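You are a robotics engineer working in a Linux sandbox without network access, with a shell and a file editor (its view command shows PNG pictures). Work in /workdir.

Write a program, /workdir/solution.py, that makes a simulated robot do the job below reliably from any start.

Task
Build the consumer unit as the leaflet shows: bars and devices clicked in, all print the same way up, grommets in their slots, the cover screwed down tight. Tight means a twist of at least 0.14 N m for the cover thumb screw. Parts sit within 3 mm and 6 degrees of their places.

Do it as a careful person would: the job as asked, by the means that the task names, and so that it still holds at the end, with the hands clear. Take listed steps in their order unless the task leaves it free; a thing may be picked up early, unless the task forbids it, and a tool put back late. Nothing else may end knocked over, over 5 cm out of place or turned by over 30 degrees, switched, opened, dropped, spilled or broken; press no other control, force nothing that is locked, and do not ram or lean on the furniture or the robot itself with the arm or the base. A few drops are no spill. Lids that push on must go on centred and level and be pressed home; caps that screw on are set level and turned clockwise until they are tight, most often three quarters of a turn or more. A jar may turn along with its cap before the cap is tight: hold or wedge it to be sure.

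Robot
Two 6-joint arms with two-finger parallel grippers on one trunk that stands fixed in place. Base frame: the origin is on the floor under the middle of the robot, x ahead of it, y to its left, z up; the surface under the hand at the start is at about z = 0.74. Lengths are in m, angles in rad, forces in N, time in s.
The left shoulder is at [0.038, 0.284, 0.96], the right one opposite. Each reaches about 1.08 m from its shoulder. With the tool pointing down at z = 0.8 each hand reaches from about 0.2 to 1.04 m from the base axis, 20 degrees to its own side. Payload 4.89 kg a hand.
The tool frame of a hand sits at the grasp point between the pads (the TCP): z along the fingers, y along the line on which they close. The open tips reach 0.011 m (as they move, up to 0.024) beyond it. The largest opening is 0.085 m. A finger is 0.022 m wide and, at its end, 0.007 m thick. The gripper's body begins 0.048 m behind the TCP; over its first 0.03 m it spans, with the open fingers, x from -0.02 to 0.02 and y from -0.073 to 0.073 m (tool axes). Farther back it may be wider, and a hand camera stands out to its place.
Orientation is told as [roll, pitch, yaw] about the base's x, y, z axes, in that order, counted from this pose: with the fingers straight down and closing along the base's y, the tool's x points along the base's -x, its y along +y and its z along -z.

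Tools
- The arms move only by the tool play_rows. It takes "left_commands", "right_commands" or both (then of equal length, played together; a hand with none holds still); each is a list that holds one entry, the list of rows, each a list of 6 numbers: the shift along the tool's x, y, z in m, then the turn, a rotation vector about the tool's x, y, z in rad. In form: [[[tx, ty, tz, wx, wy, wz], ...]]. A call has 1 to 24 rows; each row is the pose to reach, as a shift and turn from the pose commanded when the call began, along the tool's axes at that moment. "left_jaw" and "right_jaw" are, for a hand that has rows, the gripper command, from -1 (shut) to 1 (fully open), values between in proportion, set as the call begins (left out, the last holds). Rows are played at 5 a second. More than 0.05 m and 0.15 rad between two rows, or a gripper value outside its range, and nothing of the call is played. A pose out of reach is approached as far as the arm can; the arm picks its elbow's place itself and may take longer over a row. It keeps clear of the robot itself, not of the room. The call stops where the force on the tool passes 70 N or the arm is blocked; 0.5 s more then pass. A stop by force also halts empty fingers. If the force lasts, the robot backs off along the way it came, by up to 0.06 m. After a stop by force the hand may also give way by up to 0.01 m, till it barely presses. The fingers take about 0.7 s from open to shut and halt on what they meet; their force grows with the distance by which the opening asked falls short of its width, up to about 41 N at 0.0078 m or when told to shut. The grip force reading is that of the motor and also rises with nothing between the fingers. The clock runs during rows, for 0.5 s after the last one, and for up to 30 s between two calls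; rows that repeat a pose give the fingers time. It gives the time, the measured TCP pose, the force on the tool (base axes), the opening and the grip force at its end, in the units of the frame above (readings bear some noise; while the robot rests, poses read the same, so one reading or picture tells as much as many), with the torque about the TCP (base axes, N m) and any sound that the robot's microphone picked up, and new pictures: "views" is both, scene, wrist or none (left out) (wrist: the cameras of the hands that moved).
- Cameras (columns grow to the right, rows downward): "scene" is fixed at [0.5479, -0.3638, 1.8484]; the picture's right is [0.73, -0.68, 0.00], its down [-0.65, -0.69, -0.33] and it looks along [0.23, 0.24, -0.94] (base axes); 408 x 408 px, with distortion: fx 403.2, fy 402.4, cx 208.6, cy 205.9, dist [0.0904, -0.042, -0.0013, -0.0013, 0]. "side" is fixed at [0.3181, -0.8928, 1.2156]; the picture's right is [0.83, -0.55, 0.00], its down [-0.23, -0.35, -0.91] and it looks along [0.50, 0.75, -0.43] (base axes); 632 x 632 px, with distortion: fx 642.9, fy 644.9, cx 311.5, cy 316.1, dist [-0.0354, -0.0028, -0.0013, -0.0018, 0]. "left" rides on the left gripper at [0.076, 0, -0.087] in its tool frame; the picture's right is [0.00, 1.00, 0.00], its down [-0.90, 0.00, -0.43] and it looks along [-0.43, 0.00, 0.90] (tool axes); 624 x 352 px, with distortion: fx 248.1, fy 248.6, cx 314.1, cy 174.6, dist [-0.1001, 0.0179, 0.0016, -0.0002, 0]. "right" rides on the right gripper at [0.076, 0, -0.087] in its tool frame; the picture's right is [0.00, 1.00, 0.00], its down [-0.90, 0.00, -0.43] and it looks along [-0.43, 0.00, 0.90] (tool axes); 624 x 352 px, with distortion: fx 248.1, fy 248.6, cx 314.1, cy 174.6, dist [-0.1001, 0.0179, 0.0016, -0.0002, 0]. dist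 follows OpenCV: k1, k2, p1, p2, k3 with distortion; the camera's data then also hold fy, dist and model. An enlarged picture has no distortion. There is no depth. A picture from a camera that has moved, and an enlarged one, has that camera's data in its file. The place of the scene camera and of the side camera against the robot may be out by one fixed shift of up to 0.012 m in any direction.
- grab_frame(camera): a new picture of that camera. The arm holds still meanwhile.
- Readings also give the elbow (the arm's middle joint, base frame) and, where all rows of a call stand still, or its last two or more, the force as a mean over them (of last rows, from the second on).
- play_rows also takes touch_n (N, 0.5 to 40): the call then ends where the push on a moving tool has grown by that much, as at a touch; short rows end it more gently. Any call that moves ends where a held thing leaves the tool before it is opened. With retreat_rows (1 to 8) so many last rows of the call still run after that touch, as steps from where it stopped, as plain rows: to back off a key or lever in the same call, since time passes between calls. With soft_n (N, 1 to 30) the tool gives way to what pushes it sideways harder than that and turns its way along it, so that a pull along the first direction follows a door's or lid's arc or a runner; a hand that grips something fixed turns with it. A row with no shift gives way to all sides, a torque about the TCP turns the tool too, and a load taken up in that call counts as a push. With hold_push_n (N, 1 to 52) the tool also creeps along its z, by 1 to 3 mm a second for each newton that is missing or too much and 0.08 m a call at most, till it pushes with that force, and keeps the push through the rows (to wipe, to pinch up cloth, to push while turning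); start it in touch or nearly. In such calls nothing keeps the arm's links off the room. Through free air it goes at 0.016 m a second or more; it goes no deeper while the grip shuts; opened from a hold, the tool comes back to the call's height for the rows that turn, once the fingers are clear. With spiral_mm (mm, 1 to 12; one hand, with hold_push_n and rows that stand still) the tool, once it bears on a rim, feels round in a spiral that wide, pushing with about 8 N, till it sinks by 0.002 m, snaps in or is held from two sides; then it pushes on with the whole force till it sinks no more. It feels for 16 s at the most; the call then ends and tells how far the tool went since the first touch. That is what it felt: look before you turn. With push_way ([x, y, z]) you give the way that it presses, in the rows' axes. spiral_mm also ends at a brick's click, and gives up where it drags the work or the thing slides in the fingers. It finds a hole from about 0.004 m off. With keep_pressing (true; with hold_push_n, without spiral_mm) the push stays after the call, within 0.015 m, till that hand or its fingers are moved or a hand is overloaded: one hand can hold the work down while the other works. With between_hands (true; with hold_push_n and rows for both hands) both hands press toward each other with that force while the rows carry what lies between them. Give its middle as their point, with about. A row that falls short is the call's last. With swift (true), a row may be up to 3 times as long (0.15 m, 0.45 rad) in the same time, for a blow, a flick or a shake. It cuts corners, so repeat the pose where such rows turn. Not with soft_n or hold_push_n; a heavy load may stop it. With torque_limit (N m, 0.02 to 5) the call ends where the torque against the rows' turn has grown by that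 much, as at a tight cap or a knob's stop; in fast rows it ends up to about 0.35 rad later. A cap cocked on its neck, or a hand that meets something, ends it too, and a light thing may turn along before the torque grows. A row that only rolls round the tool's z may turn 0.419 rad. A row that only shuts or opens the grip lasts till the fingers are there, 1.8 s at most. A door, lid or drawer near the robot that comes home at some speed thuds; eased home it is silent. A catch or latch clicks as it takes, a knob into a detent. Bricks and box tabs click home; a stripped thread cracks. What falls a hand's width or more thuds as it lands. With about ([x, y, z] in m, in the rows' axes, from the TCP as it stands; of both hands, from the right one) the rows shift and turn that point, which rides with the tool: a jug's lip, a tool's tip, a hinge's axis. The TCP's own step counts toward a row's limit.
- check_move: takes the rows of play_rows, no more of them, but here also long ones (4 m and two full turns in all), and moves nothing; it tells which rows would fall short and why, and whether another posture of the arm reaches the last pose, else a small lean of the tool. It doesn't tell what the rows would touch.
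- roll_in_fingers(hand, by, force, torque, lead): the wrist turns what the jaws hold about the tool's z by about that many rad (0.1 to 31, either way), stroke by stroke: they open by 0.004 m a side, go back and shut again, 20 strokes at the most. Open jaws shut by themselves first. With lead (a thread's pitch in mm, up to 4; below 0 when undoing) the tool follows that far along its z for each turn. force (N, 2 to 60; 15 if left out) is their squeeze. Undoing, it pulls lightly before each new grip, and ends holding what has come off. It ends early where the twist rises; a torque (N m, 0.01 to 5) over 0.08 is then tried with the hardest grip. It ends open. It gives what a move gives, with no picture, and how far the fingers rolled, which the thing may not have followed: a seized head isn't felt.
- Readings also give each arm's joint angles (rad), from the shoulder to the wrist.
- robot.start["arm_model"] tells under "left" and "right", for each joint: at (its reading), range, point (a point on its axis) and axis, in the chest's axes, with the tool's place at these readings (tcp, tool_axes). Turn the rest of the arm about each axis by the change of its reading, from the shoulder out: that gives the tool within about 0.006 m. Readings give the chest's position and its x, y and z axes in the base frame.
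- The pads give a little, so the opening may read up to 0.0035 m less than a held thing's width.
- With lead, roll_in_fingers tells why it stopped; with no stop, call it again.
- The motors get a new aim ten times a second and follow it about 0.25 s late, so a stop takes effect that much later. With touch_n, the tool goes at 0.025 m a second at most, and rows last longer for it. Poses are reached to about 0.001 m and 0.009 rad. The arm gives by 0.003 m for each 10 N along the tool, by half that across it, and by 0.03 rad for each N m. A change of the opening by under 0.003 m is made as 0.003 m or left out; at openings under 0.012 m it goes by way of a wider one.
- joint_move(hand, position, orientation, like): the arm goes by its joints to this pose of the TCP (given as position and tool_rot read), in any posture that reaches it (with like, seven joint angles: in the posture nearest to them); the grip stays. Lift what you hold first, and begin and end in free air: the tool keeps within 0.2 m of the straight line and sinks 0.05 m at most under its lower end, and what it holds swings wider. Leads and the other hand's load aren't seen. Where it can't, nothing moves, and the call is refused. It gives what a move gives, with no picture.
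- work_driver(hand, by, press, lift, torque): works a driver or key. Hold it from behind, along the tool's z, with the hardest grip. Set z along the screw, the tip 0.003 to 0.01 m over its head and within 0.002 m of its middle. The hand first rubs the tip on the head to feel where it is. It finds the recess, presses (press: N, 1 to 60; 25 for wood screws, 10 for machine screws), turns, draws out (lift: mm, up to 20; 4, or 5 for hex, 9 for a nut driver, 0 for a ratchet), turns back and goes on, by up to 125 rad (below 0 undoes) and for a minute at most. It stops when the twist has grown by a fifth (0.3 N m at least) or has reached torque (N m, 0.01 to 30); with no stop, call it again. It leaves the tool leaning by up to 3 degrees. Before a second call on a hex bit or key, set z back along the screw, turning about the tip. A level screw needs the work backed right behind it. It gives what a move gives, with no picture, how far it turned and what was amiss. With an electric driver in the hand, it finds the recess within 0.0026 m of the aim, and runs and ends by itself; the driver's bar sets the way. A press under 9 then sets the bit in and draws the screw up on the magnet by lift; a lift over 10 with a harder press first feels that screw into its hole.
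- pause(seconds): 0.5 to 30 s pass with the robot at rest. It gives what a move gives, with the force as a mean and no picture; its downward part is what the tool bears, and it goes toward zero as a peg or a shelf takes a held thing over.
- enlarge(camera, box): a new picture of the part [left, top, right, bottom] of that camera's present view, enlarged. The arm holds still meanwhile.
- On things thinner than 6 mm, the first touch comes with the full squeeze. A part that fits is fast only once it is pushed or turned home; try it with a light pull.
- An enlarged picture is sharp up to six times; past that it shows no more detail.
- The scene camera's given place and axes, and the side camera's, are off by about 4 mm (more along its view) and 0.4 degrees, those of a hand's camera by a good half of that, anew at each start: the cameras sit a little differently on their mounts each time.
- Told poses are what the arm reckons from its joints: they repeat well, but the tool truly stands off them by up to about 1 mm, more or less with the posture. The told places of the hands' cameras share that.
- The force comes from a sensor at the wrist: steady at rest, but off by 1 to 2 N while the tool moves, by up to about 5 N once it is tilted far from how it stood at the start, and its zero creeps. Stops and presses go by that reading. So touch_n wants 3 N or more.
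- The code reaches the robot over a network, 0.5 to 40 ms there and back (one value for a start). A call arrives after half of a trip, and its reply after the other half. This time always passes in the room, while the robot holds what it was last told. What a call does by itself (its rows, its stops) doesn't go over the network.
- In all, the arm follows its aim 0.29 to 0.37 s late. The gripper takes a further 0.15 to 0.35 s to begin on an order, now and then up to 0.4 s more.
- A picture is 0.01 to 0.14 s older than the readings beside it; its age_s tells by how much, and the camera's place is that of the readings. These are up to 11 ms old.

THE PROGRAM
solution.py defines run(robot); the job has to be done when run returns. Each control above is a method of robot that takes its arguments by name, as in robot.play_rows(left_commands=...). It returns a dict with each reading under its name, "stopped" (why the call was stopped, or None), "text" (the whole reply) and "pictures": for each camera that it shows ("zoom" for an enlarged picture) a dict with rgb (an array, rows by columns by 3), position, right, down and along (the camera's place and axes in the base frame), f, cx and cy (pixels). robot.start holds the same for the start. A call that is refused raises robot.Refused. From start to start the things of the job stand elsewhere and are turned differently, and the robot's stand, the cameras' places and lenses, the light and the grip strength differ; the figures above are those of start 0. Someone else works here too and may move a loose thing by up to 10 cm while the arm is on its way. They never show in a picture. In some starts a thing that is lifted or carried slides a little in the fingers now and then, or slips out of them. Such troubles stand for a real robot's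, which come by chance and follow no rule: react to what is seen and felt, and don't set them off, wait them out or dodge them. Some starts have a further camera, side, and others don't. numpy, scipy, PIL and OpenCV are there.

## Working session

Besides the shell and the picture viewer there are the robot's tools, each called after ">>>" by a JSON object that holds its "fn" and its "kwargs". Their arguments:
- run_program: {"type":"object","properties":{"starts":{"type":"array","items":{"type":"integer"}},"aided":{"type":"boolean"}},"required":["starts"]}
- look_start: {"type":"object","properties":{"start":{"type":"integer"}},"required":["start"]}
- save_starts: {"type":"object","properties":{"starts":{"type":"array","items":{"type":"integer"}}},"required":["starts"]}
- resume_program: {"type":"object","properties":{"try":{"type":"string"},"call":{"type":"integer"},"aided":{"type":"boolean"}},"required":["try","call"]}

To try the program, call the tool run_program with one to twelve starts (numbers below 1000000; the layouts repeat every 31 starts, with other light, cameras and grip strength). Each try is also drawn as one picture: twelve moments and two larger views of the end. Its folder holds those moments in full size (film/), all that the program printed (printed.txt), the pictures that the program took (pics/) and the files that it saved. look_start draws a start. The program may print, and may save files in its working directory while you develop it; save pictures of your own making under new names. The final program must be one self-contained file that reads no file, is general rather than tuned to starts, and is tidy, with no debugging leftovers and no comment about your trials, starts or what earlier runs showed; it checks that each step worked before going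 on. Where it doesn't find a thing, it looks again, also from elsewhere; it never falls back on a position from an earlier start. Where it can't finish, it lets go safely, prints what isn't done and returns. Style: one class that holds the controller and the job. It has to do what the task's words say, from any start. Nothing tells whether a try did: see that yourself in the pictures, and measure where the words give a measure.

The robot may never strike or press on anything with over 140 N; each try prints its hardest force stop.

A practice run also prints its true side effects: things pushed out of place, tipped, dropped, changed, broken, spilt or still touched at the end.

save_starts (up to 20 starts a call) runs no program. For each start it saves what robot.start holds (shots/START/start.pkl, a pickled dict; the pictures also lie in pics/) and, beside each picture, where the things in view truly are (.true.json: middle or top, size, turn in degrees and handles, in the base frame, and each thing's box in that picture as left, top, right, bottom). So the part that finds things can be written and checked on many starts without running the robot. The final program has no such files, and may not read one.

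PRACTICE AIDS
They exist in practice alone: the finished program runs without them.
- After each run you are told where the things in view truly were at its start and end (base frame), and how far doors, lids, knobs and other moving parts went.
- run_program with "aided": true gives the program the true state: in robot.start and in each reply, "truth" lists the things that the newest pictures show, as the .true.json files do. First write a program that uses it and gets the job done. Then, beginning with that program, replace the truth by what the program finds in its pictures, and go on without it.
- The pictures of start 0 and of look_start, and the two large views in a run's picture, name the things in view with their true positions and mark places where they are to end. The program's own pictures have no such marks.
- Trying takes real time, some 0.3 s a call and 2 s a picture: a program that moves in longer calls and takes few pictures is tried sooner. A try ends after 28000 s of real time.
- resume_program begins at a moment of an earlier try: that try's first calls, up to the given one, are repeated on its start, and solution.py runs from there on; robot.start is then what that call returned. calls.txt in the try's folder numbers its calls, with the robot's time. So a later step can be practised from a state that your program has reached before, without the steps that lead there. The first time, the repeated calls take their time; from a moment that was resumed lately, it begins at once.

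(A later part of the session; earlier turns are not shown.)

```bash
cd /workdir && sed -n '421,$p' src/h_job.py; cat dev/build.py
```

```text
        """How far, and by what angle, a part stands off its seat in the case."""
        case, model = self.case, part.kind.model
        around = model.corners + np.sign(model.corners - model.centre) * [0.03, 0.03, 0]
        view = self.look(hand, carried(part.frame, around))
        place = self.measure_case(view) @ seat
        fitted = [settle(part.kind, start, [view], self.others(part), ANY_WAY) for start in (part.frame, place)]
        score, frame = max(fitted, key=score_of)
        if score < 0.35:
            raise RuntimeError(f"the {part.name} is not seen in its seat")
        part.frame = case.frame @ seat @ inverse(place) @ frame
        return gap(place @ pose(model.centre), frame @ pose(model.centre))

    def seat_near(self, part, index):
        """The seat, turned to the twin that is nearest to the part's pose; None if the part does not stand in it."""
        local, centre = inverse(self.case.frame) @ part.frame, part.kind.model.centre
        seat = min(SEATS[index][1] @ part.kind.twins, key=lambda twin: gap(twin, local)[1])
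        offset = np.abs(carried(local, centre) - carried(seat, centre))
        return seat if gap(seat, local)[1] < 0.3 and (offset < np.array([6, 6, 16]) * MM).all() else None

    def mark_seated(self, part, index):
        self.seated |= {index}
        self.forget(part)
        self.case.kind = self.kind_of("case")
        self.snapped = self.rechecked = False
        self.shunned.clear()

    def mark_loose(self, index):
        name, seat = SEATS[index]
        self.seated -= {index}
        self.case.kind = self.kind_of("case")
        self.add(name, self.case.frame @ seat)

    def check_seat(self, hand, part, index, seat):
        """See that a part is home in its seat, and press it home if it is not."""
        for attempt in range(3):
            distance, angle = self.misfit(hand, part, seat)
            slack = 3 if part.name == "screw" else 2 if self.snapped else 0 if part.kind.snaps else 1
            if distance < 2.5 * MM * slack and angle < 0.08 * slack:
                return self.mark_seated(part, index)
            if attempt == 2 or self.seat_near(part, index) is None:
                raise RuntimeError(f"the {part.name} is not home in its seat")
            hand = self.press(part)

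    def seat_part(self, move, index):
        """Put the held part into its seat in the case."""
        self.snapped = self.rechecked = False
        self.lower_into(inverse(self.case.frame) @ move.goal @ move.twin)
        if not move.short:
            self.push_home(move.hand, move.part.kind)
        self.release(move.hand)
        self.check_seat(move.hand, move.part, index, SEATS[index][1] @ move.twin)

    def roll(self, hand, angle):
        """Turn a screw clockwise in the fingers. True if it got tight."""
        reply = self.read(self.robot.roll_in_fingers(hand=hand, by=angle, torque=TIGHT, lead=PITCH))
        return "rose to the torque" in str(reply["stopped"])

    # ------------------------------------------------------------ the leaflet's steps

    def move_to_seat(self, part, seat, things):
        """The first move of a part towards its seat, clear of these things; a grommet may be let go short of it."""
        land, goal = terrain(things), self.case.frame @ seat
        goals = [(goal, 0)] + [(shifted(goal, GROMMET_DROP * UP), 5)] * (part.name == "grommet")
        move = plan(part, goals, land, lambda: table_stops(part, land, self.bare))
        if move:
            move.short = move.goal is not goal
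        return move

    def move_aside(self, parts, places):
        """A move that takes the first of these parts that can be taken well clear of the case in some poses."""
        taken = terrain([(KINDS["case"].model, place) for place in places])[::3, ::3, 0] > TABLE + 2 * MM
        bare = self.bare & (cv2.dilate(taken.astype(np.uint8), np.ones((41, 41))) == 0)
        for part in parts:
            land = terrain(self.others(part))
            stops = table_stops(part, land, bare)
            far = np.linalg.norm(stops[:, :2, 3] - middle(part)[:2], axis=1) > 0.06
            move = plan(part, [], land, lambda: stops[far])
            if move:
                return move
        return None

    def neighbours(self, part, within):
        """The loose parts near this one, the nearest first."""
        def distance(other):
            return np.linalg.norm((middle(other) - middle(part))[:2])

        return sorted((other for other in self.parts if other is not part and other.name not in FIXTURES
                       and distance(other) < within), key=distance)

    def carry_out(self, move, index=None):
        if self.grasp(move):
            self.held = move
            if move.final:
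                self.seat_part(move, index)
            else:
                self.set_down(move.goal @ move.twin)

    def take_stock(self, index):
        """See that no part is missing, or look again a few times. True when the work can begin."""
        for name in filter(self.missing, KINDS):
            if self.surveys < 4:
                raise RuntimeError(f"a {name} is not found")
        return True

    def fill(self, last):
        """Make one move towards filling the seats up to this one. True once they are all filled."""
        empty = set(range(last + 1)) - self.seated
        if empty:
            self.advance(min(empty))
        elif last in (COVER - 1, COVER):
            self.check_grommets()
        return not empty

    def advance(self, index):
        """Make one move towards filling a seat."""
        (name, seat), case = SEATS[index], self.case
        for part in self.found(name):
            if self.seat_near(part, index) is not None and not self.rechecked:
                self.rechecked = True
                return self.check_seat(self.press(part), part, index, self.seat_near(part, index))
        strays = [part for part in self.neighbours(case, 0.2) if within_case(case.frame, middle(part))]
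        wanted = [part for part in strays if part.name == name] or self.named(name)
        moves = (self.move_to_seat(part, seat, self.others(part)) for part in wanted)
        move = (self.move_aside([part for part in strays if part.name != name], [case.frame])
                or min(filter(None, moves), key=lambda entry: entry.cost, default=None))
        fixtures = outlines(part for part in self.parts if part.name in FIXTURES)
        if not move and self.move_to_seat(wanted[0], seat, fixtures):
            move = self.move_aside(self.neighbours(wanted[0], 0.17), [level(wanted[0].frame)])
        if not move:
            self.draw_out((strays or wanted)[0])
            raise RuntimeError(f"there was no way to take the {name}")
        self.carry_out(move, index)

    def check_grommets(self):
        """See that no grommet has been knocked out of its slot; if one has, the cover has to come off again."""
        model = KINDS["grommet"].model
        slots, eye = carried(self.case.frame, [(0, -0.09, 0.04), (0, -0.17, 0.23)])
        views = [self.look_from(nearest_hand(slots), eye, slots)]
        case = self.measure_case(views[0])
        for index in GROMMETS:
            things = [(unit_kind(self.seated - {index}).model, case)]
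            frame = fit(model, case @ SEATS[index][1], views, things, IN_SLOT, (1.2, 0.7))
            if edge_support(model, frame, views, things)[1] > 25 and belief(model, frame, views, things) < 0.45:
                for loose in self.seated & {index, COVER}:
                    self.mark_loose(loose)
                raise RuntimeError("a grommet is out of its slot")

    def draw_case_near(self, index):
        """Slide the case towards where an upright hand reaches each of its posts. True once it is there."""
        case = self.case
        posts = carried(case.frame, np.array([(x, y, 0) for x, y in POSTS]) * MM)

        def reach(shift):
            return max(np.linalg.norm((place - arm_base(nearest_hand(place)))[:2]) for place in posts + shift)

        def in_the_way(shift):
            sweep = np.outer([0.25, 0.5, 0.75, 1], shift)
            return [part for part in self.parts if part is not case and within_case(
                case.frame, carried(part.frame, part.kind.model.edges[::4, :3])[:, None] - sweep,
                0.06 if part.name == "screw" else 0.006)]

        def effort(shift):
            return np.linalg.norm(shift) + sum(9 if part.name in FIXTURES else 0.03 + part.kind.model.radius
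                                               for part in in_the_way(shift))

        if reach(np.zeros(3)) < UPRIGHT_REACH:
            return True
        shifts = [0.01 * np.array([x, y, 0]) for x in range(-16, 1) for y in range(-25, 26)]
        shift = min((shift for shift in shifts if reach(shift) < UPRIGHT_REACH - 0.008), key=effort)
        move = self.move_aside([part for part in in_the_way(shift) if part.name not in FIXTURES],
                               [shifted(case.frame, share * shift) for share in (0, 0.6, 1.2)])
        if move:
            self.carry_out(move)
        else:
            self.slide_case(case, shift)
        return False

    def slide_case(self, case, shift):
        """Take the case by a wall, as nearly on the line of the pull as can be, and slide it."""
        grips, empty = grip_table("case"), Record(name="case", kind=KINDS["case"], shunned=self.shunned)
        seats = [SEATS[index] for index in self.seated]
        land = terrain(self.others(case) + [(KINDS[name].model, case.frame @ seat) for name, seat in seats])
        costs = grip_costs(empty, [case.frame], land)[0][0] + grip_costs(empty, [shifted(case.frame, shift)])[0][0]
        lever = np.cross((case.frame @ grips.tools)[:, :3, 3] - case.frame[:3, 3], unit(shift))[:, 2]
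        h, g = np.unravel_index((costs + grips.weakness + (lever / 0.025) ** 2).argmin(), costs.shape)
        move = Record(part=case, hand=HANDS[h], start=case.frame, grip=grips.tools[g], width=grips.widths[g])
        if self.grasp(move):
            self.line(move.hand, shifted(self.tools[move.hand], shift), 0.005)
            case.frame = level(self.tools[move.hand] @ inverse(move.grip))
            self.release(move.hand)
            self.measure_case(self.look(move.hand))

    def tighten(self, index):
        """Turn a screw that stands in its post till it is down and tight. True if it is."""
        case, seat, model = self.case, SEATS[index][1], KINDS["screw"].model
        hand, tight = nearest_hand((case.frame @ seat)[:3, 3]), False
        self.travel(hand, upright(hand, (case.frame @ seat)[:3, 3] + 0.065 * UP), 0.02 + PLAY)
        for _ in range(8):
            view = self.look(hand)
            place = shifted(self.measure_case(view) @ seat, -THREAD_LENGTH * UP)
            things = [(unit_kind(self.seated - {index}).model, case.frame)]
            frame = fit(model, shifted(place, THREAD_LENGTH / 2 * UP), [view], things, IN_HOLE)
            proud = np.clip(frame[2, 3] - place[2, 3], 0, THREAD_LENGTH)
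            if tight and proud < 2.5 * MM:
                break
            target = upright(hand, place[:3, 3] + (proud + 4 * MM + tip_reach(0.02)) * UP)
            self.align(hand, target, opening=0.02 + PLAY)
            if self.feel(hand, target) > 2.5 * MM:
                raise RuntimeError("the fingers met something on their way to the screw")
            tight = self.roll(hand, 6 * np.pi)
            self.line(hand, shifted(self.tools[hand], 0.03 * UP), 0.015)
        else:
            raise RuntimeError("the screw does not get tight")
        self.line(hand, shifted(self.tools[hand], 0.06 * UP))
        return True

    def put_back(self):
        """Set what is still between the fingers down on the free spot that is easiest to reach."""
        move, self.held = self.held, None
        hand, part = move.hand, move.part
        self.set_jaws(hand, 0.0)
        if self.widths[hand] < 4 * MM:
            return
        self.held, move.width = move, self.widths[hand]
        land = terrain(self.others(part))
        frames = np.vstack([table_stops(part, land, self.bare), move.start[None]])
        frames = (frames[:, None] @ part.kind.twins).reshape(-1, 4, 4)
        costs = posture_costs(hand, frames @ move.grip, np.full(len(frames), move.width), land, [])
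        self.set_down(frames[costs.argmin()] if costs.min() < np.inf else move.start)

    def recover(self):
        """Get both hands empty and clear."""
        for _ in range(3):
            try:
                if self.held:
                    self.put_back()
            except RuntimeError as trouble:
                print(f"Setting it down failed: {trouble}.")
        self.held = None
        for hand in HANDS:
            self.set_jaws(hand, self.widths[hand] + PLAY)
            self.rise(hand)

    def persist(self, step, index):
        """Repeat a step till it is done, and look again after each trouble. False if it cannot be done."""
        for _ in range(24):
            try:
                if self.unsure:
                    self.recover()
                    self.survey()
                    self.unsure = False
                if step(index):
                    return True
            except (RuntimeError, self.robot.Refused) as trouble:
                print(f"Looking again: {trouble}.")
                self.unsure = True
        return False

    def withdraw(self, index):
        self.recover()
        for hand in HANDS:
            self.swing(hand, PARK[hand])
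        return True

    def build(self):
        for index, (name, _) in enumerate(SEATS):
            before = [self.take_stock] if index == 0 else [self.draw_case_near] if name == "cover" else []
            steps = before + [self.fill] + [self.tighten] * (name == "screw")
            if not all(self.persist(step, index) for step in steps):
                print(f"Not done: the {name} and all that follows it.")
                break
        self.unsure = False
        self.persist(self.withdraw, None)


def run(robot):
    Assembler(robot).build()
"""python3 dev/build.py [final | dev [RUN_DIR CALL [exp.py]]]"""
import glob,sys,pickle,base64,zlib
src='\n\n'.join(open(f).read() for f in sorted(glob.glob('/workdir/src/[a-z]_*.py')))
def records(path):
    out=[]
    with open(path,'rb') as f:
        while True:
            try: out.append(pickle.load(f))
            except EOFError: return out
if __name__=='__main__':
    if sys.argv[1:2]!=['final']:
        res=None
        if len(sys.argv)>3 and sys.argv[2]!='-':
            st=[s for s in records(sys.argv[2]+'/states.pkl') if s['call']==int(sys.argv[3])][-1]
            res=base64.b64encode(zlib.compress(pickle.dumps((st,*pickle.load(open(sys.argv[2]+'/bench.pkl','rb')))))).decode()
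        src+=f'\n_RESUME={res!r}\n'+open('/workdir/dev/debug.py').read()+(open(sys.argv[4]).read() if len(sys.argv)>4 else '')
    open('/workdir/solution.py','w').write(src); compile(src,'solution.py','exec'); print(len(src.splitlines()),'lines')
```

```bash
cd /workdir && for d in runs/025_*; do echo "== $d"; cat $d/printed.txt | cut -c1-160; grep -c "rose to the torque" $d/log.txt; done; cat dev/lg.sh
```

```text
== runs/025_start157
575 the screw is not where it was.
seated 18 troubles 1 real 1707
4
== runs/025_start158
32 a red breaker is not found.
266 the RCD is not where it was.
seated 18 troubles 2 real 1816
4
== runs/025_start160
587 the screw slipped in the fingers.
seated 18 troubles 1 real 1724
4
== runs/025_start162
255 the RCD is not where it was.
seated 18 troubles 1 real 1762
4
== runs/025_start164
103 the green bar slipped in the fingers.
255 the isolator is not where it was.
seated 18 troubles 2 real 1781
4
== runs/025_start166
55 the blue bar is not where it was.
274 the isolator is not where it was.
365 the red breaker slipped in the fingers.
seated 18 troubles 3 real 1887
4
== runs/025_start167
62 the blue bar slipped in the fingers.
132 the blue bar slipped in the fingers.
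255 the green bar slipped in the fingers.
seated 18 troubles 3 real 2004
4
== runs/025_start168
seated 18 troubles 0 real 1896
4
== runs/025_start169
seated 18 troubles 0 real 1658
4
== runs/025_start170
162 the grommet slipped in the fingers.
435 the blue breaker slipped in the fingers.
504 the blue breaker slipped in the fingers.
seated 18 troubles 3 real 2033
4
== runs/025_start172
56 the blue bar is not where it was.
174 the green bar slipped in the fingers.
355 the isolator is not where it was.
540 the green breaker met something over its seat.
664 the blank slipped in the fingers.
seated 18 troubles 5 real 2103
4
== runs/025_start175
55 the blue bar is not where it was.
seated 18 troubles 1 real 1959
4
#!/bin/bash
# dev/lg.sh RUN FROM TO : compact log
awk -v a=$2 -v b=$3 '$1>=a && $1<=b' /workdir/runs/$1/log.txt | grep -v -E " (held|case) #| == | grasp True|survey #|recover |breaker|RCD|isolator|blank| bar " | grep -v -E "confirm #[0-9]+ [a-z]+ 0\.[789]" | sed -E 's/^ *([0-9]+) +[0-9]+ +/\1 /; s/Looking again: //; s/feel calls//' | cut -c1-${4:-140}
```

```bash
cd /workdir && for s in 172 158 162 164 166 157; do echo "=== $s"; grep -n -B14 -A2 "not where it was" runs/025_start$s/log.txt | cut -c1-190 | head -40; done
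```

```text
=== 172
1-  32     44 survey #0 307 s; missing [] case ['[844.3 84.8 740.0][-0.0 -0.0 -83.1]'] [1.4 2.4 -1.3][-0.1 0.2 -0.1] [3.1 1.9 -4.1][-0.1 0.2 0.1]
2-  32     44 ==  0 blue bar real 309
3-  32     44 move blue bar right w 56 tilt -30 > 60 cost 16.2  from [687.0 -148.8 747.0] tip [0.0 0.4 11.5]
4-  34     77  confirm #14 blue bar 0.87 
5-  37     82  confirm #15 blue bar 0.83 
6-  40     87  grasp True w 0.056 F [0.7, -3.1, 3.1]
7-  45    102  held #16 0.8 [-0.3 0.2 -1.4][0.9 0.0 0.1]
8-  50    109 ==  0 blue bar real 399
9-  50    109 move blue bar left w 56 tilt 0 > 0 cost 2.2 final from [690.0 -99.0 740.0] tip [0.0 0.0 10.0]
10-  53    120  confirm #17 blue bar 0.72 
11-  56    124  confirm #18 blue bar -0.22 
12:  56    124 PRINT Looking again: the blue bar is not where it was.
13-  88    168  confirm #19 blue bar -0.23 
14-  88    168  confirm #19 grommet 0.54 
--
130- 329    645  push 8  [0.1 0.2 -0.1] F [-2.4, 0.3, 7.5] w 0.0125
131- 333    650  case #93 0.77 324 [0.1 -0.0 -0.2][-0.0 0.0 0.0]
132- 333    650  misfit [-0.3 -0.1 0.8][0.8 -0.7 0.0] snapped False
133- 333    650 ==  5 isolator real 927
134- 333    650 move isolator right w 80 tilt 30 > 30 cost 18.7  from [1014.1 -323.2 757.7] tip [-8.6 0.0 29.5]
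135- 336    662  confirm #94 isolator 0.87 
136- 339    666  confirm #95 isolator 0.87 
137- 342    672  grasp True w 0.0799 F [-0.8, 1.3, 1.3]
138- 345    678  held #96 0.8 0.75 [-1.5 0.2 -0.1][-0.1 -1.0 0.0]
139- 348    684  feel calls 1 off [0.8 -0.1 1.4] F [1.4, -1.8, -0.7]
140- 350    688 ==  5 isolator real 956
141- 350    688 move isolator right w 45 tilt -30 > 60 cost 5.1 final from [699.4 -195.3 757.8] tip [-8.6 0.0 59.5]
142- 352    691  confirm #97 isolator 0.51 
143- 355    695  confirm #98 isolator 0.31 
144: 355    695 PRINT Looking again: the isolator is not where it was.
145- 388    740  confirm #99 screw 0.56 
146- 388    740  confirm #99 screw 0.56 
=== 158
99- 248    467  feel calls 2 off [-0.2 0.1 9.7] F [-4.0, -0.1, 0.7]
100- 250    468  held #66 0.71 0.2 [-0.6 -0.0 -0.1][-0.1 1.8 -0.0]
101- 250    468  case #66 0.82 120 [0.1 0.2 -0.6][0.0 -0.0 0.1]
102- 253    473  feel calls 2 off [0.2 -0.1 5.5] F [-3.7, -0.2, 0.6]
103- 254    474  push 20  [0.0 -0.4 -0.3] F [-6.8, -1.3, 18.8] w 0.0452
104- 255    476  push 30  [-0.1 -0.1 -0.8] F [-7.9, -1.4, 28.4] w 0.0452
105- 256    478   ! play_rows snap 
106- 256    478  push 38  [-0.3 0.4 -1.0] F [-8.4, -2.2, 34.6] w 0.0452
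107- 260    483  case #67 0.76 104 [0.4 -0.0 -0.3][-0.0 -0.0 -0.1]
108- 260    483  misfit [-0.3 0.0 -0.2][0.6 -0.1 0.1] snapped True
109- 260    483 ==  6 RCD real 786
110- 260    483 move RCD right w 45 tilt -30 > 60 cost 6.2 final from [766.0 -334.8 757.8] tip [-2.6 0.0 59.5]
111- 263    493  confirm #68 RCD 0.72 
112- 266    498  confirm #69 RCD -0.21 
113: 266    498 PRINT Looking again: the RCD is not where it was.
114- 299    545  confirm #70 RCD -0.34 
115- 299    545  confirm #70 red breaker 0.59 
=== 162
106- 237    460  case #54 0.88 356 [-0.4 -0.3 0.1][-0.0 -0.0 0.0]
107- 240    465  held #55 0.75 0.52 [-0.0 0.2 -0.2][0.1 -0.1 -0.0]
108- 240    465  case #55 0.86 323 [-0.3 0.3 0.2][-0.0 -0.0 -0.0]
109- 243    469  feel calls 2 off [0.1 -0.0 4.2] F [1.4, 0.4, -0.9]
110- 244    471  push 20  [0.0 -0.2 -0.2] F [-2.3, -1.0, 18.3] w 0.0449
111- 245    473  push 30  [0.2 -0.4 -0.2] F [-4.1, -1.2, 28.1] w 0.0449
112- 246    474   ! play_rows snap 
113- 246    474  push 38  [-0.4 0.4 -1.4] F [-6.1, -1.9, 35.3] w 0.0449
114- 250    480  case #56 0.89 270 [0.6 0.3 0.3][-0.0 -0.0 -0.0]
115- 250    480  misfit [-0.2 -0.1 -0.0][0.0 0.3 0.0] snapped True
116- 250    480 ==  6 RCD real 759
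117- 250    480 move RCD right w 45 tilt -30 > 60 cost 5.0 final from [644.6 -271.7 757.8] tip [-5.2 0.0 58.0]
118- 252    485  confirm #57 RCD 0.82 
119- 255    490  confirm #58 RCD -0.28 
120: 255    490 PRINT Looking again: the RCD is not where it was.
121- 288    537  confirm #59 RCD -0.22 
122- 288    537  confirm #59 screw 0.59 
=== 164
91- 231    445  confirm #60 grommet 0.84 
92- 234    449  grasp True w 0.0125 F [0.3, -0.5, -0.3]
93- 237    456  held #61 0.79 [0.3 -0.0 -0.4][0.0 0.2 0.0]
94- 237    456  case #61 0.8 356 [-0.2 0.4 0.3][0.0 0.0 -0.0]
95- 240    459  held #62 0.82 [0.1 0.3 -0.3][-0.0 -0.1 -0.1]
96- 240    459  case #62 0.79 316 [0.0 0.3 0.3][0.0 0.0 0.0]
97- 244    467  feel calls 3 off [0.1 -0.4 1.9] F [-0.2, -0.2, 3.4]
98- 245    469  push 8  [0.1 -0.2 0.0] F [-1.0, -0.2, 6.7] w 0.0125
99- 249    474  case #63 0.79 319 [-0.1 0.1 0.4][0.0 0.0 -0.0]
100- 249    474  misfit [-0.0 0.1 0.1][-0.5 -0.4 -0.2] snapped False
101- 249    474 ==  5 isolator real 756
102- 249    474 move isolator right w 46 tilt 15 > 15 cost 10.3  from [1024.8 -414.4 757.7] tip [-4.8 -35.7 23.0]
103- 252    487  confirm #64 isolator 0.88 
104- 255    492  confirm #65 isolator -0.35 
105: 255    492 PRINT Looking again: the isolator is not where it was.
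106- 288    543  confirm #66 isolator -0.34 
107- 288    543  hunt #80..80 isolator last [1012.9 -379.6 757.7] True 1 s ['[1064.5 -501.6 757.7][-57.6 -76.0 -57.6]']
=== 166
1-  32     45  confirm #0 leaflet 0.59 [-0.9 1.2 0.6][-0.0 -0.0 0.1]
2-  32     45  confirm #0 leaflet 0.58 
3-  32     45 survey #0 365 s; missing [] case ['[852.8 53.0 740.0][-0.0 0.0 -93.8]'] [-3.3 -1.6 4.2][-0.0 -0.1 0.1] [-1.0 2.6 -3.0][-0.0 0.0 -0.0]
4-  32     45 ==  0 blue bar real 367
5-  32     45 move blue bar right w 56 tilt -30 > 60 cost 11.9  from [814.6 -399.8 747.0] tip [0.0 0.9 13.5]
6-  34     78  confirm #14 blue bar 0.87 
7-  37     83  confirm #15 blue bar 0.87 
8-  40     89  grasp True w 0.0559 F [-1.6, 0.0, -1.9]
9-  44    100  held #16 0.85 [-0.2 0.1 -0.9][1.4 -0.0 -0.1]
10-  49    109 ==  0 blue bar real 420
11-  49    109 move blue bar left w 56 tilt -15 > -15 cost 2.8 final from [648.0 -87.0 740.0] tip [0.0 3.3 12.0]
12-  52    118  confirm #17 blue bar 0.83 
13-  55    123  confirm #18 blue bar -0.23 
14:  55    123 PRINT Looking again: the blue bar is not where it was.
15-  87    169  confirm #19 blue bar -0.2 
16-  95    184   search blue bar 0.025 0.69 [653.4 -155.1 739.7][0.8 -0.5 -3.2] 20 s
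--
99- 245    485  case #67 0.87 311 [0.2 0.1 0.1][-0.0 -0.0 -0.1]
100- 247    490  feel calls 1 off [-0.3 0.2 2.6] F [-1.3, -0.3, 5.1]
101- 248    492  push 8  [0.1 -0.1 -0.1] F [-2.0, 0.1, 8.0] w 0.0125
102- 252    498  case #68 0.82 337 [0.0 0.3 0.1][0.1 0.0 0.1]
103- 252    498  misfit [0.0 -0.1 -0.7][1.2 -0.2 0.4] snapped False
104- 252    498 ==  5 isolator real 807
105- 252    498 move isolator right w 46 tilt 15 > 15 cost 10.2  from [1047.5 -336.5 757.7] tip [-4.8 -35.7 23.0]
106- 255    510  confirm #69 isolator 0.87 
107- 258    515  confirm #70 isolator 0.85 
108- 261    521  grasp True w 0.046 F [-0.4, 0.4, -1.9]
109- 266    539  held #71 0.84 0.71 [0.2 0.1 0.4][0.0 -0.1 -0.5]
110- 271    550 ==  5 isolator real 844
111- 271    550 move isolator right w 45 tilt -30 > 60 cost 5.0 final from [671.6 -240.3 757.8] tip [-8.6 0.0 59.5]
112- 274    559  confirm #72 isolator 0.34 
113: 274    559 PRINT Looking again: the isolator is not where it was.
114- 306    605 survey #73 35 s; missing [] case ['[852.7 53.1 740.0][-0.0 0.0 -93.7]']
115- 306    605 ==  5 isolator real 889
=== 157
293- 552   1048  misfit [-0.4 -0.1 -2.5][0.7 2.6 -0.0] snapped False
294- 552   1048 == tighten 16 screw real 1250
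295- 554   1054  case #122 0.82 266 [0.2 0.8 -0.4][-0.0 -0.0 -0.2]
296- 557   1123  roll 18.8 False z [89.7 87.8] w 0.0295 strokes: 7
297- 559   1125  case #123 0.8 448 [0.1 -0.7 0.3][0.1 0.1 -0.0]
298- 562   1198  roll 18.8 False z [87.9 86.9] w 0.0295 strokes: 7
299- 564   1199  case #124 0.8 439 [0.2 0.2 0.4][0.0 0.0 0.1]
300- 567   1222   ! roll_in_fingers  the twist at the wrist rose to the torque asked for
301- 567   1222  roll 18.8 True z [86.2 85.3] w 0.0295 stopped: the twist at the wrist rose to the torque asked for
302- 569   1223  case #125 0.68 292 [0.0 0.4 0.3][0.0 0.0 0.0]
303- 570   1225 ==  17 screw real 1420
304- 570   1225 move screw left w 20 tilt -45 > 45 cost 17.3 final from [665.3 190.8 749.9] tip [1.1 0.0 7.1]
305- 572   1228  confirm #126 screw 0.64 
306- 575   1232  confirm #127 screw 0.4 
307: 575   1232 PRINT Looking again: the screw is not where it was.
308- 607   1275 survey #128 33 s; missing [] case ['[821.4 33.8 740.0][-0.0 -0.0 -91.3]']
309- 607   1275 ==  17 screw real 1461
```

```bash
cd /workdir && python3 dev/show.py 025_start166 69 72 73 && cp tmp/v.png tmp/v1.png; python3 dev/show.py 025_start172 97 98; sed -n 112,130p runs/025_start166/log.txt | cut -c1-170; grep -n -B12 -A14 "met something over" runs/025_start172/log.txt | cut -c1-170
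```

```text
 274    559  confirm #72 isolator 0.34 
 274    559 PRINT Looking again: the isolator is not where it was.
 306    605 survey #73 35 s; missing [] case ['[852.7 53.1 740.0][-0.0 0.0 -93.7]']
 306    605 ==  5 isolator real 889
 306    605 move isolator left w 45 tilt 60 > -30 cost 5.2 final from [673.0 -240.4 757.7] tip [-0.3 0.0 56.6]
 309    620  confirm #87 isolator 0.58 
 312    624  confirm #88 isolator 0.53 
 315    630  grasp True w 0.0447 F [-4.9, -0.2, -0.4]
 318    638  held #89 0.65 0.42 [-0.1 0.2 -0.2][0.1 -0.3 0.0]
 318    638  case #89 0.86 354 [0.2 -0.2 0.1][-0.0 -0.0 0.0]
 321    642  held #90 0.73 0.51 [-0.0 0.2 -0.3][0.0 0.1 -0.1]
 321    642  case #90 0.82 314 [-0.0 -0.2 0.0][-0.0 -0.0 -0.1]
 324    648  feel calls 2 off [0.5 0.3 4.4] F [-1.3, -0.6, 2.5]
 325    649  push 20  [0.0 -0.8 -0.5] F [-3.8, 0.1, 18.4] w 0.0447
 326    651   ! play_rows snap 
 326    651  push 30  [-0.6 0.5 -0.8] F [-8.2, 3.2, 27.3] w 0.0447
 330    656  case #91 0.87 277 [0.1 0.3 0.1][-0.0 -0.1 -0.0]
 330    656  misfit [-0.2 -0.1 0.1][0.1 0.2 -0.1] snapped True
 330    656 ==  6 RCD real 926
232- 522    982   ! play_rows snap 
233- 522    982  push 30  [-0.3 1.0 -1.1] F [-7.7, -2.1, 28.1] w 0.0448
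234- 526    987  case #142 0.78 527 [0.1 0.2 -0.6][-0.0 0.0 0.0]
235- 526    987  misfit [0.2 -0.0 1.5][-0.1 -0.8 -0.0] snapped True
236- 526    987 ==  11 green breaker real 1223
237- 526    987 move green breaker right w 45 tilt 15 > 15 cost 3.7 final from [786.4 -277.7 740.0] tip [6.7 0.0 48.3]
238- 528    992  confirm #143 green breaker 0.78 
239- 531    996  confirm #144 green breaker 0.81 
240- 534   1002  grasp True w 0.0452 F [0.4, 0.0, 0.3]
241- 537   1007  held #145 -0.01 -0.05 [-0.3 0.1 0.6][0.0 -0.7 0.0]
242- 537   1007  case #145 0.77 478 [0.0 -0.1 -0.4][-0.0 -0.0 -0.0]
243- 540   1013  feel calls 2 off [0.2 0.4 11.3] F [0.4, -0.2, 0.1]
244: 540   1013 PRINT Looking again: the green breaker met something over its seat.
245- 540   1013 recover green breaker w 0.0448 at [851.0 38.2 805.8]
246- 544   1020  held #146 -0.19 -0.23 [0.9 -0.2 0.4][0.1 1.5 0.1]
247- 547   1024  feel calls 2 off [0.2 0.3 12.0] F [-0.1, 0.9, 0.0]
248- 581   1073  confirm #147 green breaker -0.13 
249- 581   1073  confirm #147 screw 0.59 
250- 581   1073  confirm #147 screw 0.58 
251- 581   1073  hunt #161..161 green breaker last [663.0 -168.0 776.9] True 0 s ['[907.5 -332.4 740.0][-0.0 -0.0 -68.8]', '[641.1 -186.0 740.0][0.0 -0.0 -140.8]']
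252- 581   1073  confirm #147 screw 0.59 
253- 581   1073  confirm #147 screw 0.58 [-0.0 0.1 -0.1][2.4 -0.0 -0.0]
254- 581   1073  hunt #161..161 screw last [628.5 492.1 749.9] True 1 s ['[629.1 492.6 749.9][-28.1 86.8 28.1]', '[597.5 283.3 749.9][104.0 38.1 -104.0]']
255- 581   1073  confirm #147 screw 0.59 
256- 581   1073  confirm #147 screw 0.58 
257- 581   1073  hunt #161..161 screw last [598.1 283.9 749.9] True 1 s ['[629.1 492.6 749.9][-28.1 86.8 28.1]', '[597.5 283.4 749.9][104.0 37.9 -104.0]']
258- 581   1073 survey #147 45 s; missing [] case ['[844.6 85.3 740.0][0.0 0.0 -83.1]']
```

View /workdir/tmp/v1.png

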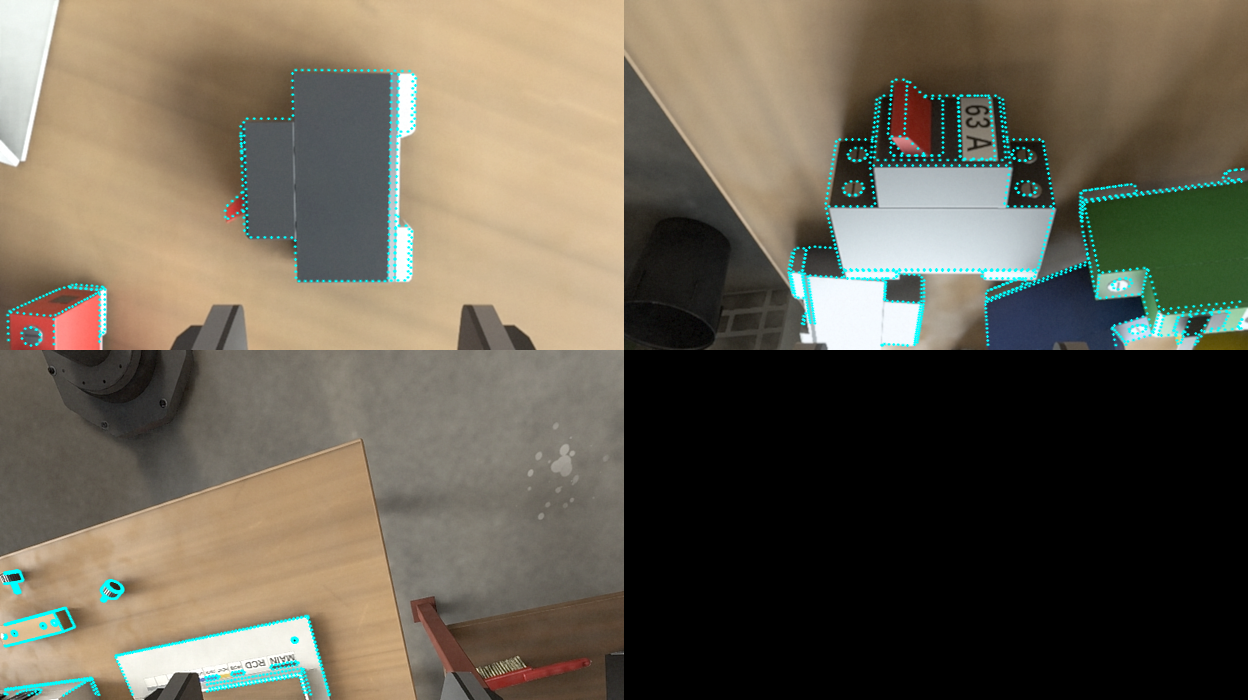

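View /workdir/tmp/v.png

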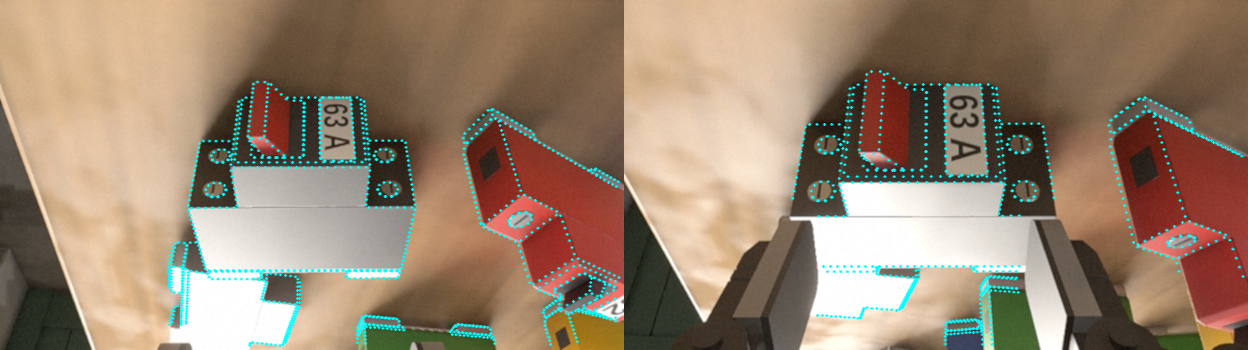

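```bash
cd /workdir && python3 dev/show.py 025_start172 143 144 145 146; sed -n '532,548p' runs/025_start172/calls.txt | cut -c1-220; echo; grep -h " held #" runs/02[45]_*/log.txt | awk '{print $5}' | sort -n | head -30 | tr '\n' ' '; grep -h " held #" runs/02[45]_*/log.txt | wc -l
```

```text
532 997.2 s play_rows
533 999.7 s play_rows
534 1001.6 s play_rows
535 1003.0 s play_rows
536 1006.8 s play_rows
537 1006.8 s enlarge
538 1008.1 s play_rows
539 1011.8 s play_rows
540 1012.9 s play_rows
541 1013.7 s play_rows
542 1015.9 s play_rows
543 1020.0 s play_rows
544 1020.0 s enlarge
545 1021.2 s play_rows
546 1022.8 s play_rows
547 1023.9 s play_rows
548 1025.1 s play_rows

-0.19 -0.06 -0.01 0.18 0.27 0.32 0.33 0.35 0.38 0.4 0.44 0.45 0.46 0.47 0.49 0.49 0.5 0.5 0.5 0.5 0.51 0.52 0.53 0.53 0.53 0.53 0.53 0.53 0.54 0.54 1043
```

View /workdir/tmp/v.png

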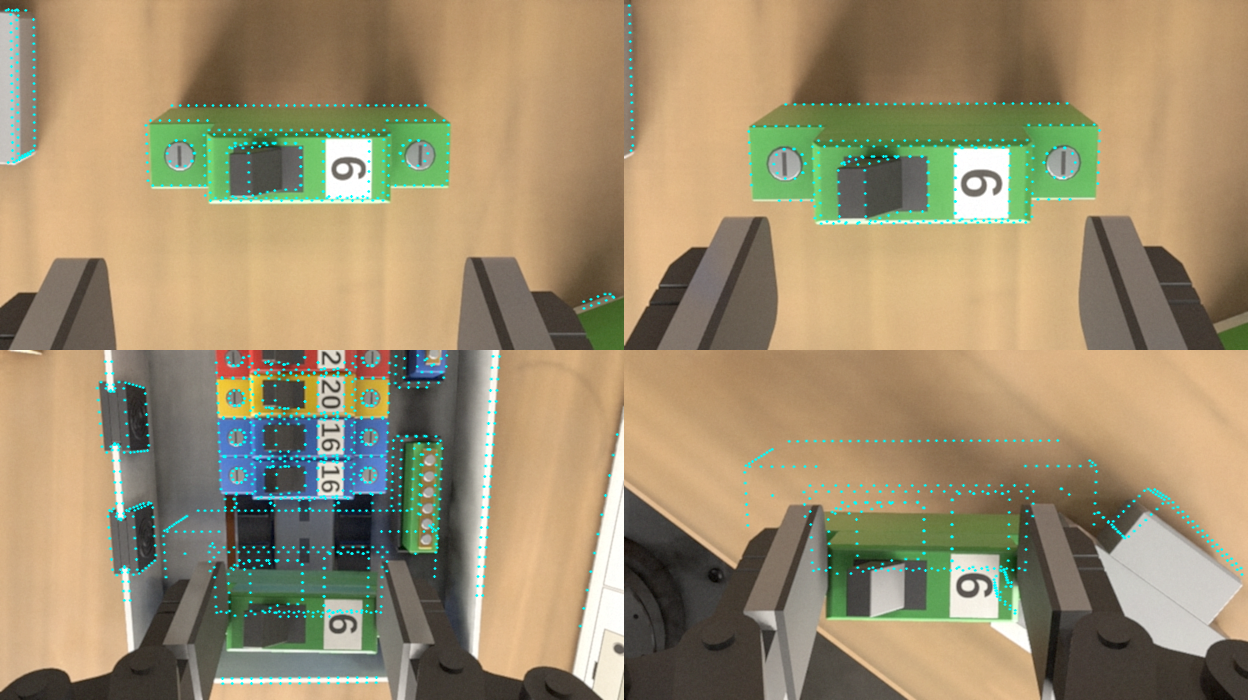

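```bash
cd /workdir && grep " held #" runs/02[45]_*/log.txt | awk '$6<0.5' | cut -c1-150; cat dev/show.py; cat dev/debug.py | head -120; ls dev
```

```text
runs/024_start132/log.txt: 345    682  held #96 0.33 0.08 [0.6 -0.5 0.5][0.2 0.2 -0.1]
runs/024_start132/log.txt: 549   1075  held #138 0.49 [0.2 0.1 -0.0][0.0 -0.7 0.0]
runs/024_start134/log.txt: 210    469  held #80 -0.06 [0.1 0.3 -1.4][0.3 -0.1 -0.2]
runs/024_start20/log.txt:1009   1910  held #313 0.79 0.43 [0.1 0.0 0.1][-0.0 -0.6 -0.0]
runs/024_start20/log.txt:1032   1946  held #318 0.76 0.42 [0.6 0.1 -0.4][0.0 -0.7 -0.0]
runs/024_start21/log.txt: 242    455  held #55 0.47 0.23 [-0.5 -0.1 0.4][0.1 2.3 0.0]
runs/024_start22/log.txt: 382    735  held #94 0.46 0.14 [0.0 -0.1 -0.2][-0.0 0.2 -0.2]
runs/024_start22/log.txt: 429    822  held #104 0.45 0.22 [-0.1 0.2 0.4][0.4 0.7 -0.1]
runs/024_start22/log.txt: 500    940  held #119 0.18 0.21 [-3.2 -0.2 -5.9][0.0 2.9 0.1]
runs/024_start23/log.txt: 423    789  held #95 0.38 [-1.6 0.1 -4.3][0.0 3.7 0.0]
runs/024_start23/log.txt: 432    808  held #96 0.32 [6.9 0.2 1.2][0.1 1.3 -0.0]
runs/025_start166/log.txt: 551   1060  held #146 0.44 [-1.0 -0.1 -5.6][0.1 3.2 -0.1]
runs/025_start168/log.txt: 268    545  held #61 0.35 0.07 [1.1 -0.3 -0.4][0.2 -0.0 -0.1]
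runs/025_start168/log.txt: 541   1110  held #114 0.4 [0.5 -0.3 -5.7][-0.0 -0.1 -0.0]
runs/025_start169/log.txt: 254    485  held #58 0.27 0.03 [0.2 -0.5 -0.7][0.1 0.2 -0.1]
runs/025_start172/log.txt: 537   1007  held #145 -0.01 -0.05 [-0.3 0.1 0.6][0.0 -0.7 0.0]
runs/025_start172/log.txt: 544   1020  held #146 -0.19 -0.23 [0.9 -0.2 0.4][0.1 1.5 0.1]
runs/025_start172/log.txt: 644   1208  held #174 0.49 [0.3 -0.1 -0.5][-0.1 0.3 0.0]
"""python3 dev/show.py RUN n [n..] [-raw] : looks with the believed parts drawn in"""
from vis import *
from build import records
def run_views(run):
    files=sorted(glob.glob(f'/workdir/runs/{run}/pics/*zoom*.png'),key=lambda f:int(os.path.basename(f).split('_')[0]))
    return files,records(f'/workdir/runs/{run}/looks.pkl')
def get_view(files,looks,n):
    st=looks[n]; h=st['hand']; mounts=looks[max(n,min(15,len(looks)-1))]['mounts']
    v=mkview(loadpic(files[n]),h,round(st['widths'][h]*1000),mounts[h]); v.labels=colour_labels(v.image,st['wood'][h])[0]; return v
def parts_of(st):
    if 'seated' not in st: return [Record(name=n,kind=KINDS[n],frame=F,shunned=[]) for n,F,i in st['parts']]
    return [Record(name=n,kind=unit_kind(frozenset(st['seated'])) if n=='case' else KINDS[n],frame=F,shunned=[]) for n,F in st['parts']]
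if __name__=='__main__':
    files,looks=run_views(sys.argv[1]); ims=[]
    for n in map(int,[a for a in sys.argv[2:] if a[0]!='-']):
        v=get_view(files,looks,n); st=looks[min(n+1,len(looks)-1)] if '-next' in sys.argv else looks[n]
        ims.append(overlay(v,[] if '-raw' in sys.argv else outlines(parts_of(st)),scale=1))
    Image.fromarray(np.vstack([np.hstack([np.pad(i,((0,max(j.shape[0] for j in ims)-i.shape[0]),(0,max(j.shape[1] for j in ims)-i.shape[1]),(0,0))) for i in (ims+[ims[0]*0])[k:k+2]]) for k in range(0,len(ims),2)]) if len(ims)>1 else ims[0]).save('/workdir/tmp/v.png')


# ================================================================ DEV ONLY
import pickle, time, copy, traceback, builtins
_T0=time.time(); _LOG=open('log.txt','w'); _A=[None]; _LOOKS=[]; _N=[0,0]; _R=[{}]; _HOOK=[None]
def _log(*a):
    _LOG.write(f"{_N[0]:4d} {_R[0].get('time_s',0):6.0f} "+' '.join(str(x) for x in a)+'\n'); _LOG.flush()
def _mm(v): return '['+' '.join(f'{x:.1f}' for x in np.asarray(v)*1000)+']'
def _st(T): s=step_of(T); return _mm(s[:3])+'['+' '.join(f'{x:.1f}' for x in np.degrees(s[3:]))+']'
def _tilt(T): return int(round(np.degrees(np.arccos(np.clip(-T[2,2],-1,1)))*np.sign(T[2,0]+1e-9)))
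def _r(x): return round(float(x),2)
def print(*a):
    _log('PRINT',*a); _N[1]+=1
    if _N[1]<9 or 'Not done' in a[0]: builtins.print(_N[0],str(a[0]).replace('Looking again: ','')[:80])
def _state(a): return dict(parts=[(p.name,p.frame) for p in a.parts],lost=[(p.name,p.frame) for p in a.lost],seated=sorted(a.seated),mounts=dict(a.mounts),wood=dict(a.wood),surveys=a.surveys,
    held=a.held and (a.held.part.name,a.held.hand,a.held.grip,a.held.width),tools=dict(a.tools),widths=dict(a.widths),call=_N[0])
class _Robot:
    def __init__(s,r): s._r=r; s.start=r.start; s.Refused=r.Refused
    def __getattr__(s,n):
        f=getattr(s._r,n)
        def g(**k):
            if _HOOK[0]: _HOOK[0](n,k)
            r=f(**k); _N[0]+=1
            if 'time_s' in r: _R[0]=r
            if r.get('truth'): _A[0]=r['truth']
            if r.get('heard') or (r.get('stopped') and 'as much as was asked' not in r['stopped']): _log('  !',n,r.get('heard') or '',(r.get('stopped') or '')[:160])
            return r
        return g
def _wrap(name):
    def deco(w):
        f=getattr(Assembler,name); setattr(Assembler,name,lambda s,*a,**k: w(f,s,*a,**k))
    return deco
@_wrap('look')
def _(f,s,hand,points=None):
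    v=f(s,hand,points); v.n=len(_LOOKS); _LOOKS.append(dict(_state(s),hand=hand,truth=_A[0])); pickle.dump(_LOOKS[-1],_LF); _LF.flush(); return v
_LF=open('looks.pkl','wb'); _SF=open('states.pkl','wb')
@_wrap('survey')
def _(f,s):
    t=time.time(); n=len(_LOOKS); f(s); _log('survey',f'#{n}',round(time.time()-t),'s; missing',[n for n in KINDS if s.missing(n)],'case',[_st(c.frame) for c in s.named('case')],*([_st(m) for m in s.mounts.values()] if s.surveys==1 else []))
    pickle.dump((s.bench,{h:{k:v for k,v in l.items() if k in('f','cx','cy')} for h,l in s.lenses.items()}),open('bench.pkl','wb'))
@_wrap('hunt')
def _(f,s,lost,views):
    t=time.time(); n=len(_LOOKS); r=f(s,lost,views); _log(' hunt',f'#{n}..{len(_LOOKS)}',lost.name,'last',_mm(middle(lost)),r,round(time.time()-t),'s',[_st(p.frame) for p in s.named(lost.name)]); return r
_search=search
def search(name,around,width,views,things,bench):
    t=time.time(); r=_search(name,around,width,views,things,bench); _log('  search',name,width,_r(r[0]),_st(r[1]),round(time.time()-t),'s'); return r
for _name in ('advance','tighten','draw_case_near'):
    @_wrap(_name)
    def _(f,s,index,_name=_name):
        pickle.dump(_state(s),_SF); _SF.flush(); _log('==',_name if _name!='advance' else '',index,SEATS[index][0],'real',round(time.time()-_T0)); return f(s,index)
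@_wrap('grasp')
def _(f,s,m):
    end=getattr(m,'goal',m.start)@getattr(m,'twin',np.eye(4))@m.grip
    _log('move',m.part.name,m.hand,'w',round(m.width*1000),'tilt',_tilt(m.start@m.grip),'>',_tilt(end),'cost',round(getattr(m,'cost',0),1),'final' if getattr(m,'final',0) else '','from',_mm(m.start[:3,3]),'tip',_mm(carried(m.grip,[0,0,tip_reach(m.width)])))
    r=f(s,m); _log(' grasp',r,'w',s.widths[m.hand],'F',_R[0][m.hand+'_wrist_force']); return r
@_wrap('confirm')
def _(f,s,p,views,*x):
    old=p.frame; r=f(s,p,views,*x); d,a=gap(old,p.frame)
    if len(views)==1 or r<0.6: _log(' confirm',f'#{views[0].n}',p.name,_r(r),_st(inverse(old)@p.frame) if d>1.5*MM or a>0.03 else '')
    return r
@_wrap('measure_held')
def _(f,s,v):
    old=s.held.grip; p=s.held.part; c=pose(p.kind.model.centre)
    try: f(s,v)
    finally: _log(' held',f'#{v.n}',*[_r(belief(p.kind.model,F,[v],s.others(p))) for F in [p.frame]+[p.frame@HALF_TURN]*p.kind.handed],_st(inverse(c)@old@inverse(s.held.grip)@c))
@_wrap('measure_case')
def _(f,s,v):
    h=s.case; old=h.frame
    try: F=f(s,v)
    except RuntimeError: F=fit(h.kind.model,old,[v],s.others(h),NEAR_CAMERA); raise
    finally: a,n=edge_support(h.kind.model,F,[v],s.others(h)); _log(' case',f'#{v.n}',_r(a),int(n),_st(inverse(old)@F))
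    return F
@_wrap('feel')
def _(f,s,hand,T,stride=0.005):
    n=_N[0]; r=f(s,hand,T,stride)
    if r>1.5*MM or _N[0]-n>2: _log(' feel calls',_N[0]-n,'off',_mm(s.tools[hand][:3,3]-T[:3,3]),'F',_R[0][hand+'_wrist_force'])
    return r
@_wrap('push_down')
def _(f,s,hand,F,*x,**k):
    a=s.tools[hand]; r=f(s,hand,F,*x,**k)
    if F>2: _log(' push',F,k or '',_mm(s.tools[hand][:3,3]-a[:3,3]),'F',_R[0][hand+'_wrist_force'],'w',s.widths[hand])
    return r
@_wrap('misfit')
def _(f,s,hand,p,seat):
    r=f(s,hand,p,seat); c=pose(p.kind.model.centre); _log(' misfit',_st(inverse(s.named('case')[0].frame@seat@c)@p.frame@c),'snapped',s.snapped); return r
@_wrap('roll')
def _(f,s,hand,angle):
    z=s.tools[hand][2,3]; r=f(s,hand,angle); _log(' roll',round(angle,1),r,'z',_mm([z-TABLE,s.tools[hand][2,3]-TABLE]),'w',s.widths[hand],_R[0]['text'].split('\n')[-1][:200]); return r
@_wrap('press')
def _(f,s,p):
    _log(' press',p.name,'at',_mm(middle(p))); return f(s,p)
@_wrap('draw_out')
def _(f,s,p):
    _log(' draw_out',p.name,'at',_mm(middle(p))); f(s,p); _log('  to',_mm(middle(p)))
@_wrap('check_grommets')
def _(f,s):
    global belief
    b=belief
    def belief(m,F,v,t): r=b(m,F,v,t); _log(' slot',f'#{v[0].n}',_r(r),int(edge_support(m,F,v,t)[1])); return r
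    try: f(s)
    finally: belief=b
@_wrap('recover')
def _(f,s):
    if s.held: _log('recover',s.held.part.name,'w',s.widths[s.held.hand],'at',_mm(middle(s.held.part)))
    f(s)
def _restore(a,st,bench):
    if 'seated' not in st: st=dict(st,lost=[],seated=[i for n,F,i in st['parts'] if i is not None],parts=[(n,F) for n,F,i in st['parts'] if i is None])
    a.seated=frozenset(st['seated'])
    for n,F in st['parts']: a.add(n,F)
    a.lost=[Record(name=n,kind=KINDS[n],frame=F,shunned=[],hunts=0) for n,F in st['lost']]
    a.mounts.update(st['mounts']); a.wood=st['wood']; a.surveys=st['surveys']; a.bench=bench; a.bare=cv2.erode(bench,np.ones((21,21)))>0; a.unsure=False
def run(robot):
    r=_Robot(robot); _R[0]=robot.start
    if _RESUME:
        import base64,zlib
        st,bench,lenses=pickle.loads(zlib.decompress(base64.b64decode(_RESUME)))
        r.start=dict(robot.start,pictures={h:dict(l,rgb=np.zeros((352,624,3))) for h,l in lenses.items()}); _N[0]=st['call']
    a=Assembler(r)
    if _RESUME: _restore(a,st,bench)
    try: _EXP(a) if _EXP else a.build()
all_find.sh
build.py
data.py
debug.py
dims.py
dims2.py
dims3.py
drops.py
ed.py
exp.py
exp2.py
exp3.py
exp_base.py
exp_screw.py
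kin0.py
lab.py
lg.sh
lib0.py
lib1.py
lib2.py
mont.py
rect.py
scene.py
show.py
stat.py
stress.py
stress2.py
t_belief.py
t_find.py
t_held.py
t_held2.py
t_plan.py
t_rect.py
t_search.py
t_state.py
t_survey.py
t_top.py
vis.py
```

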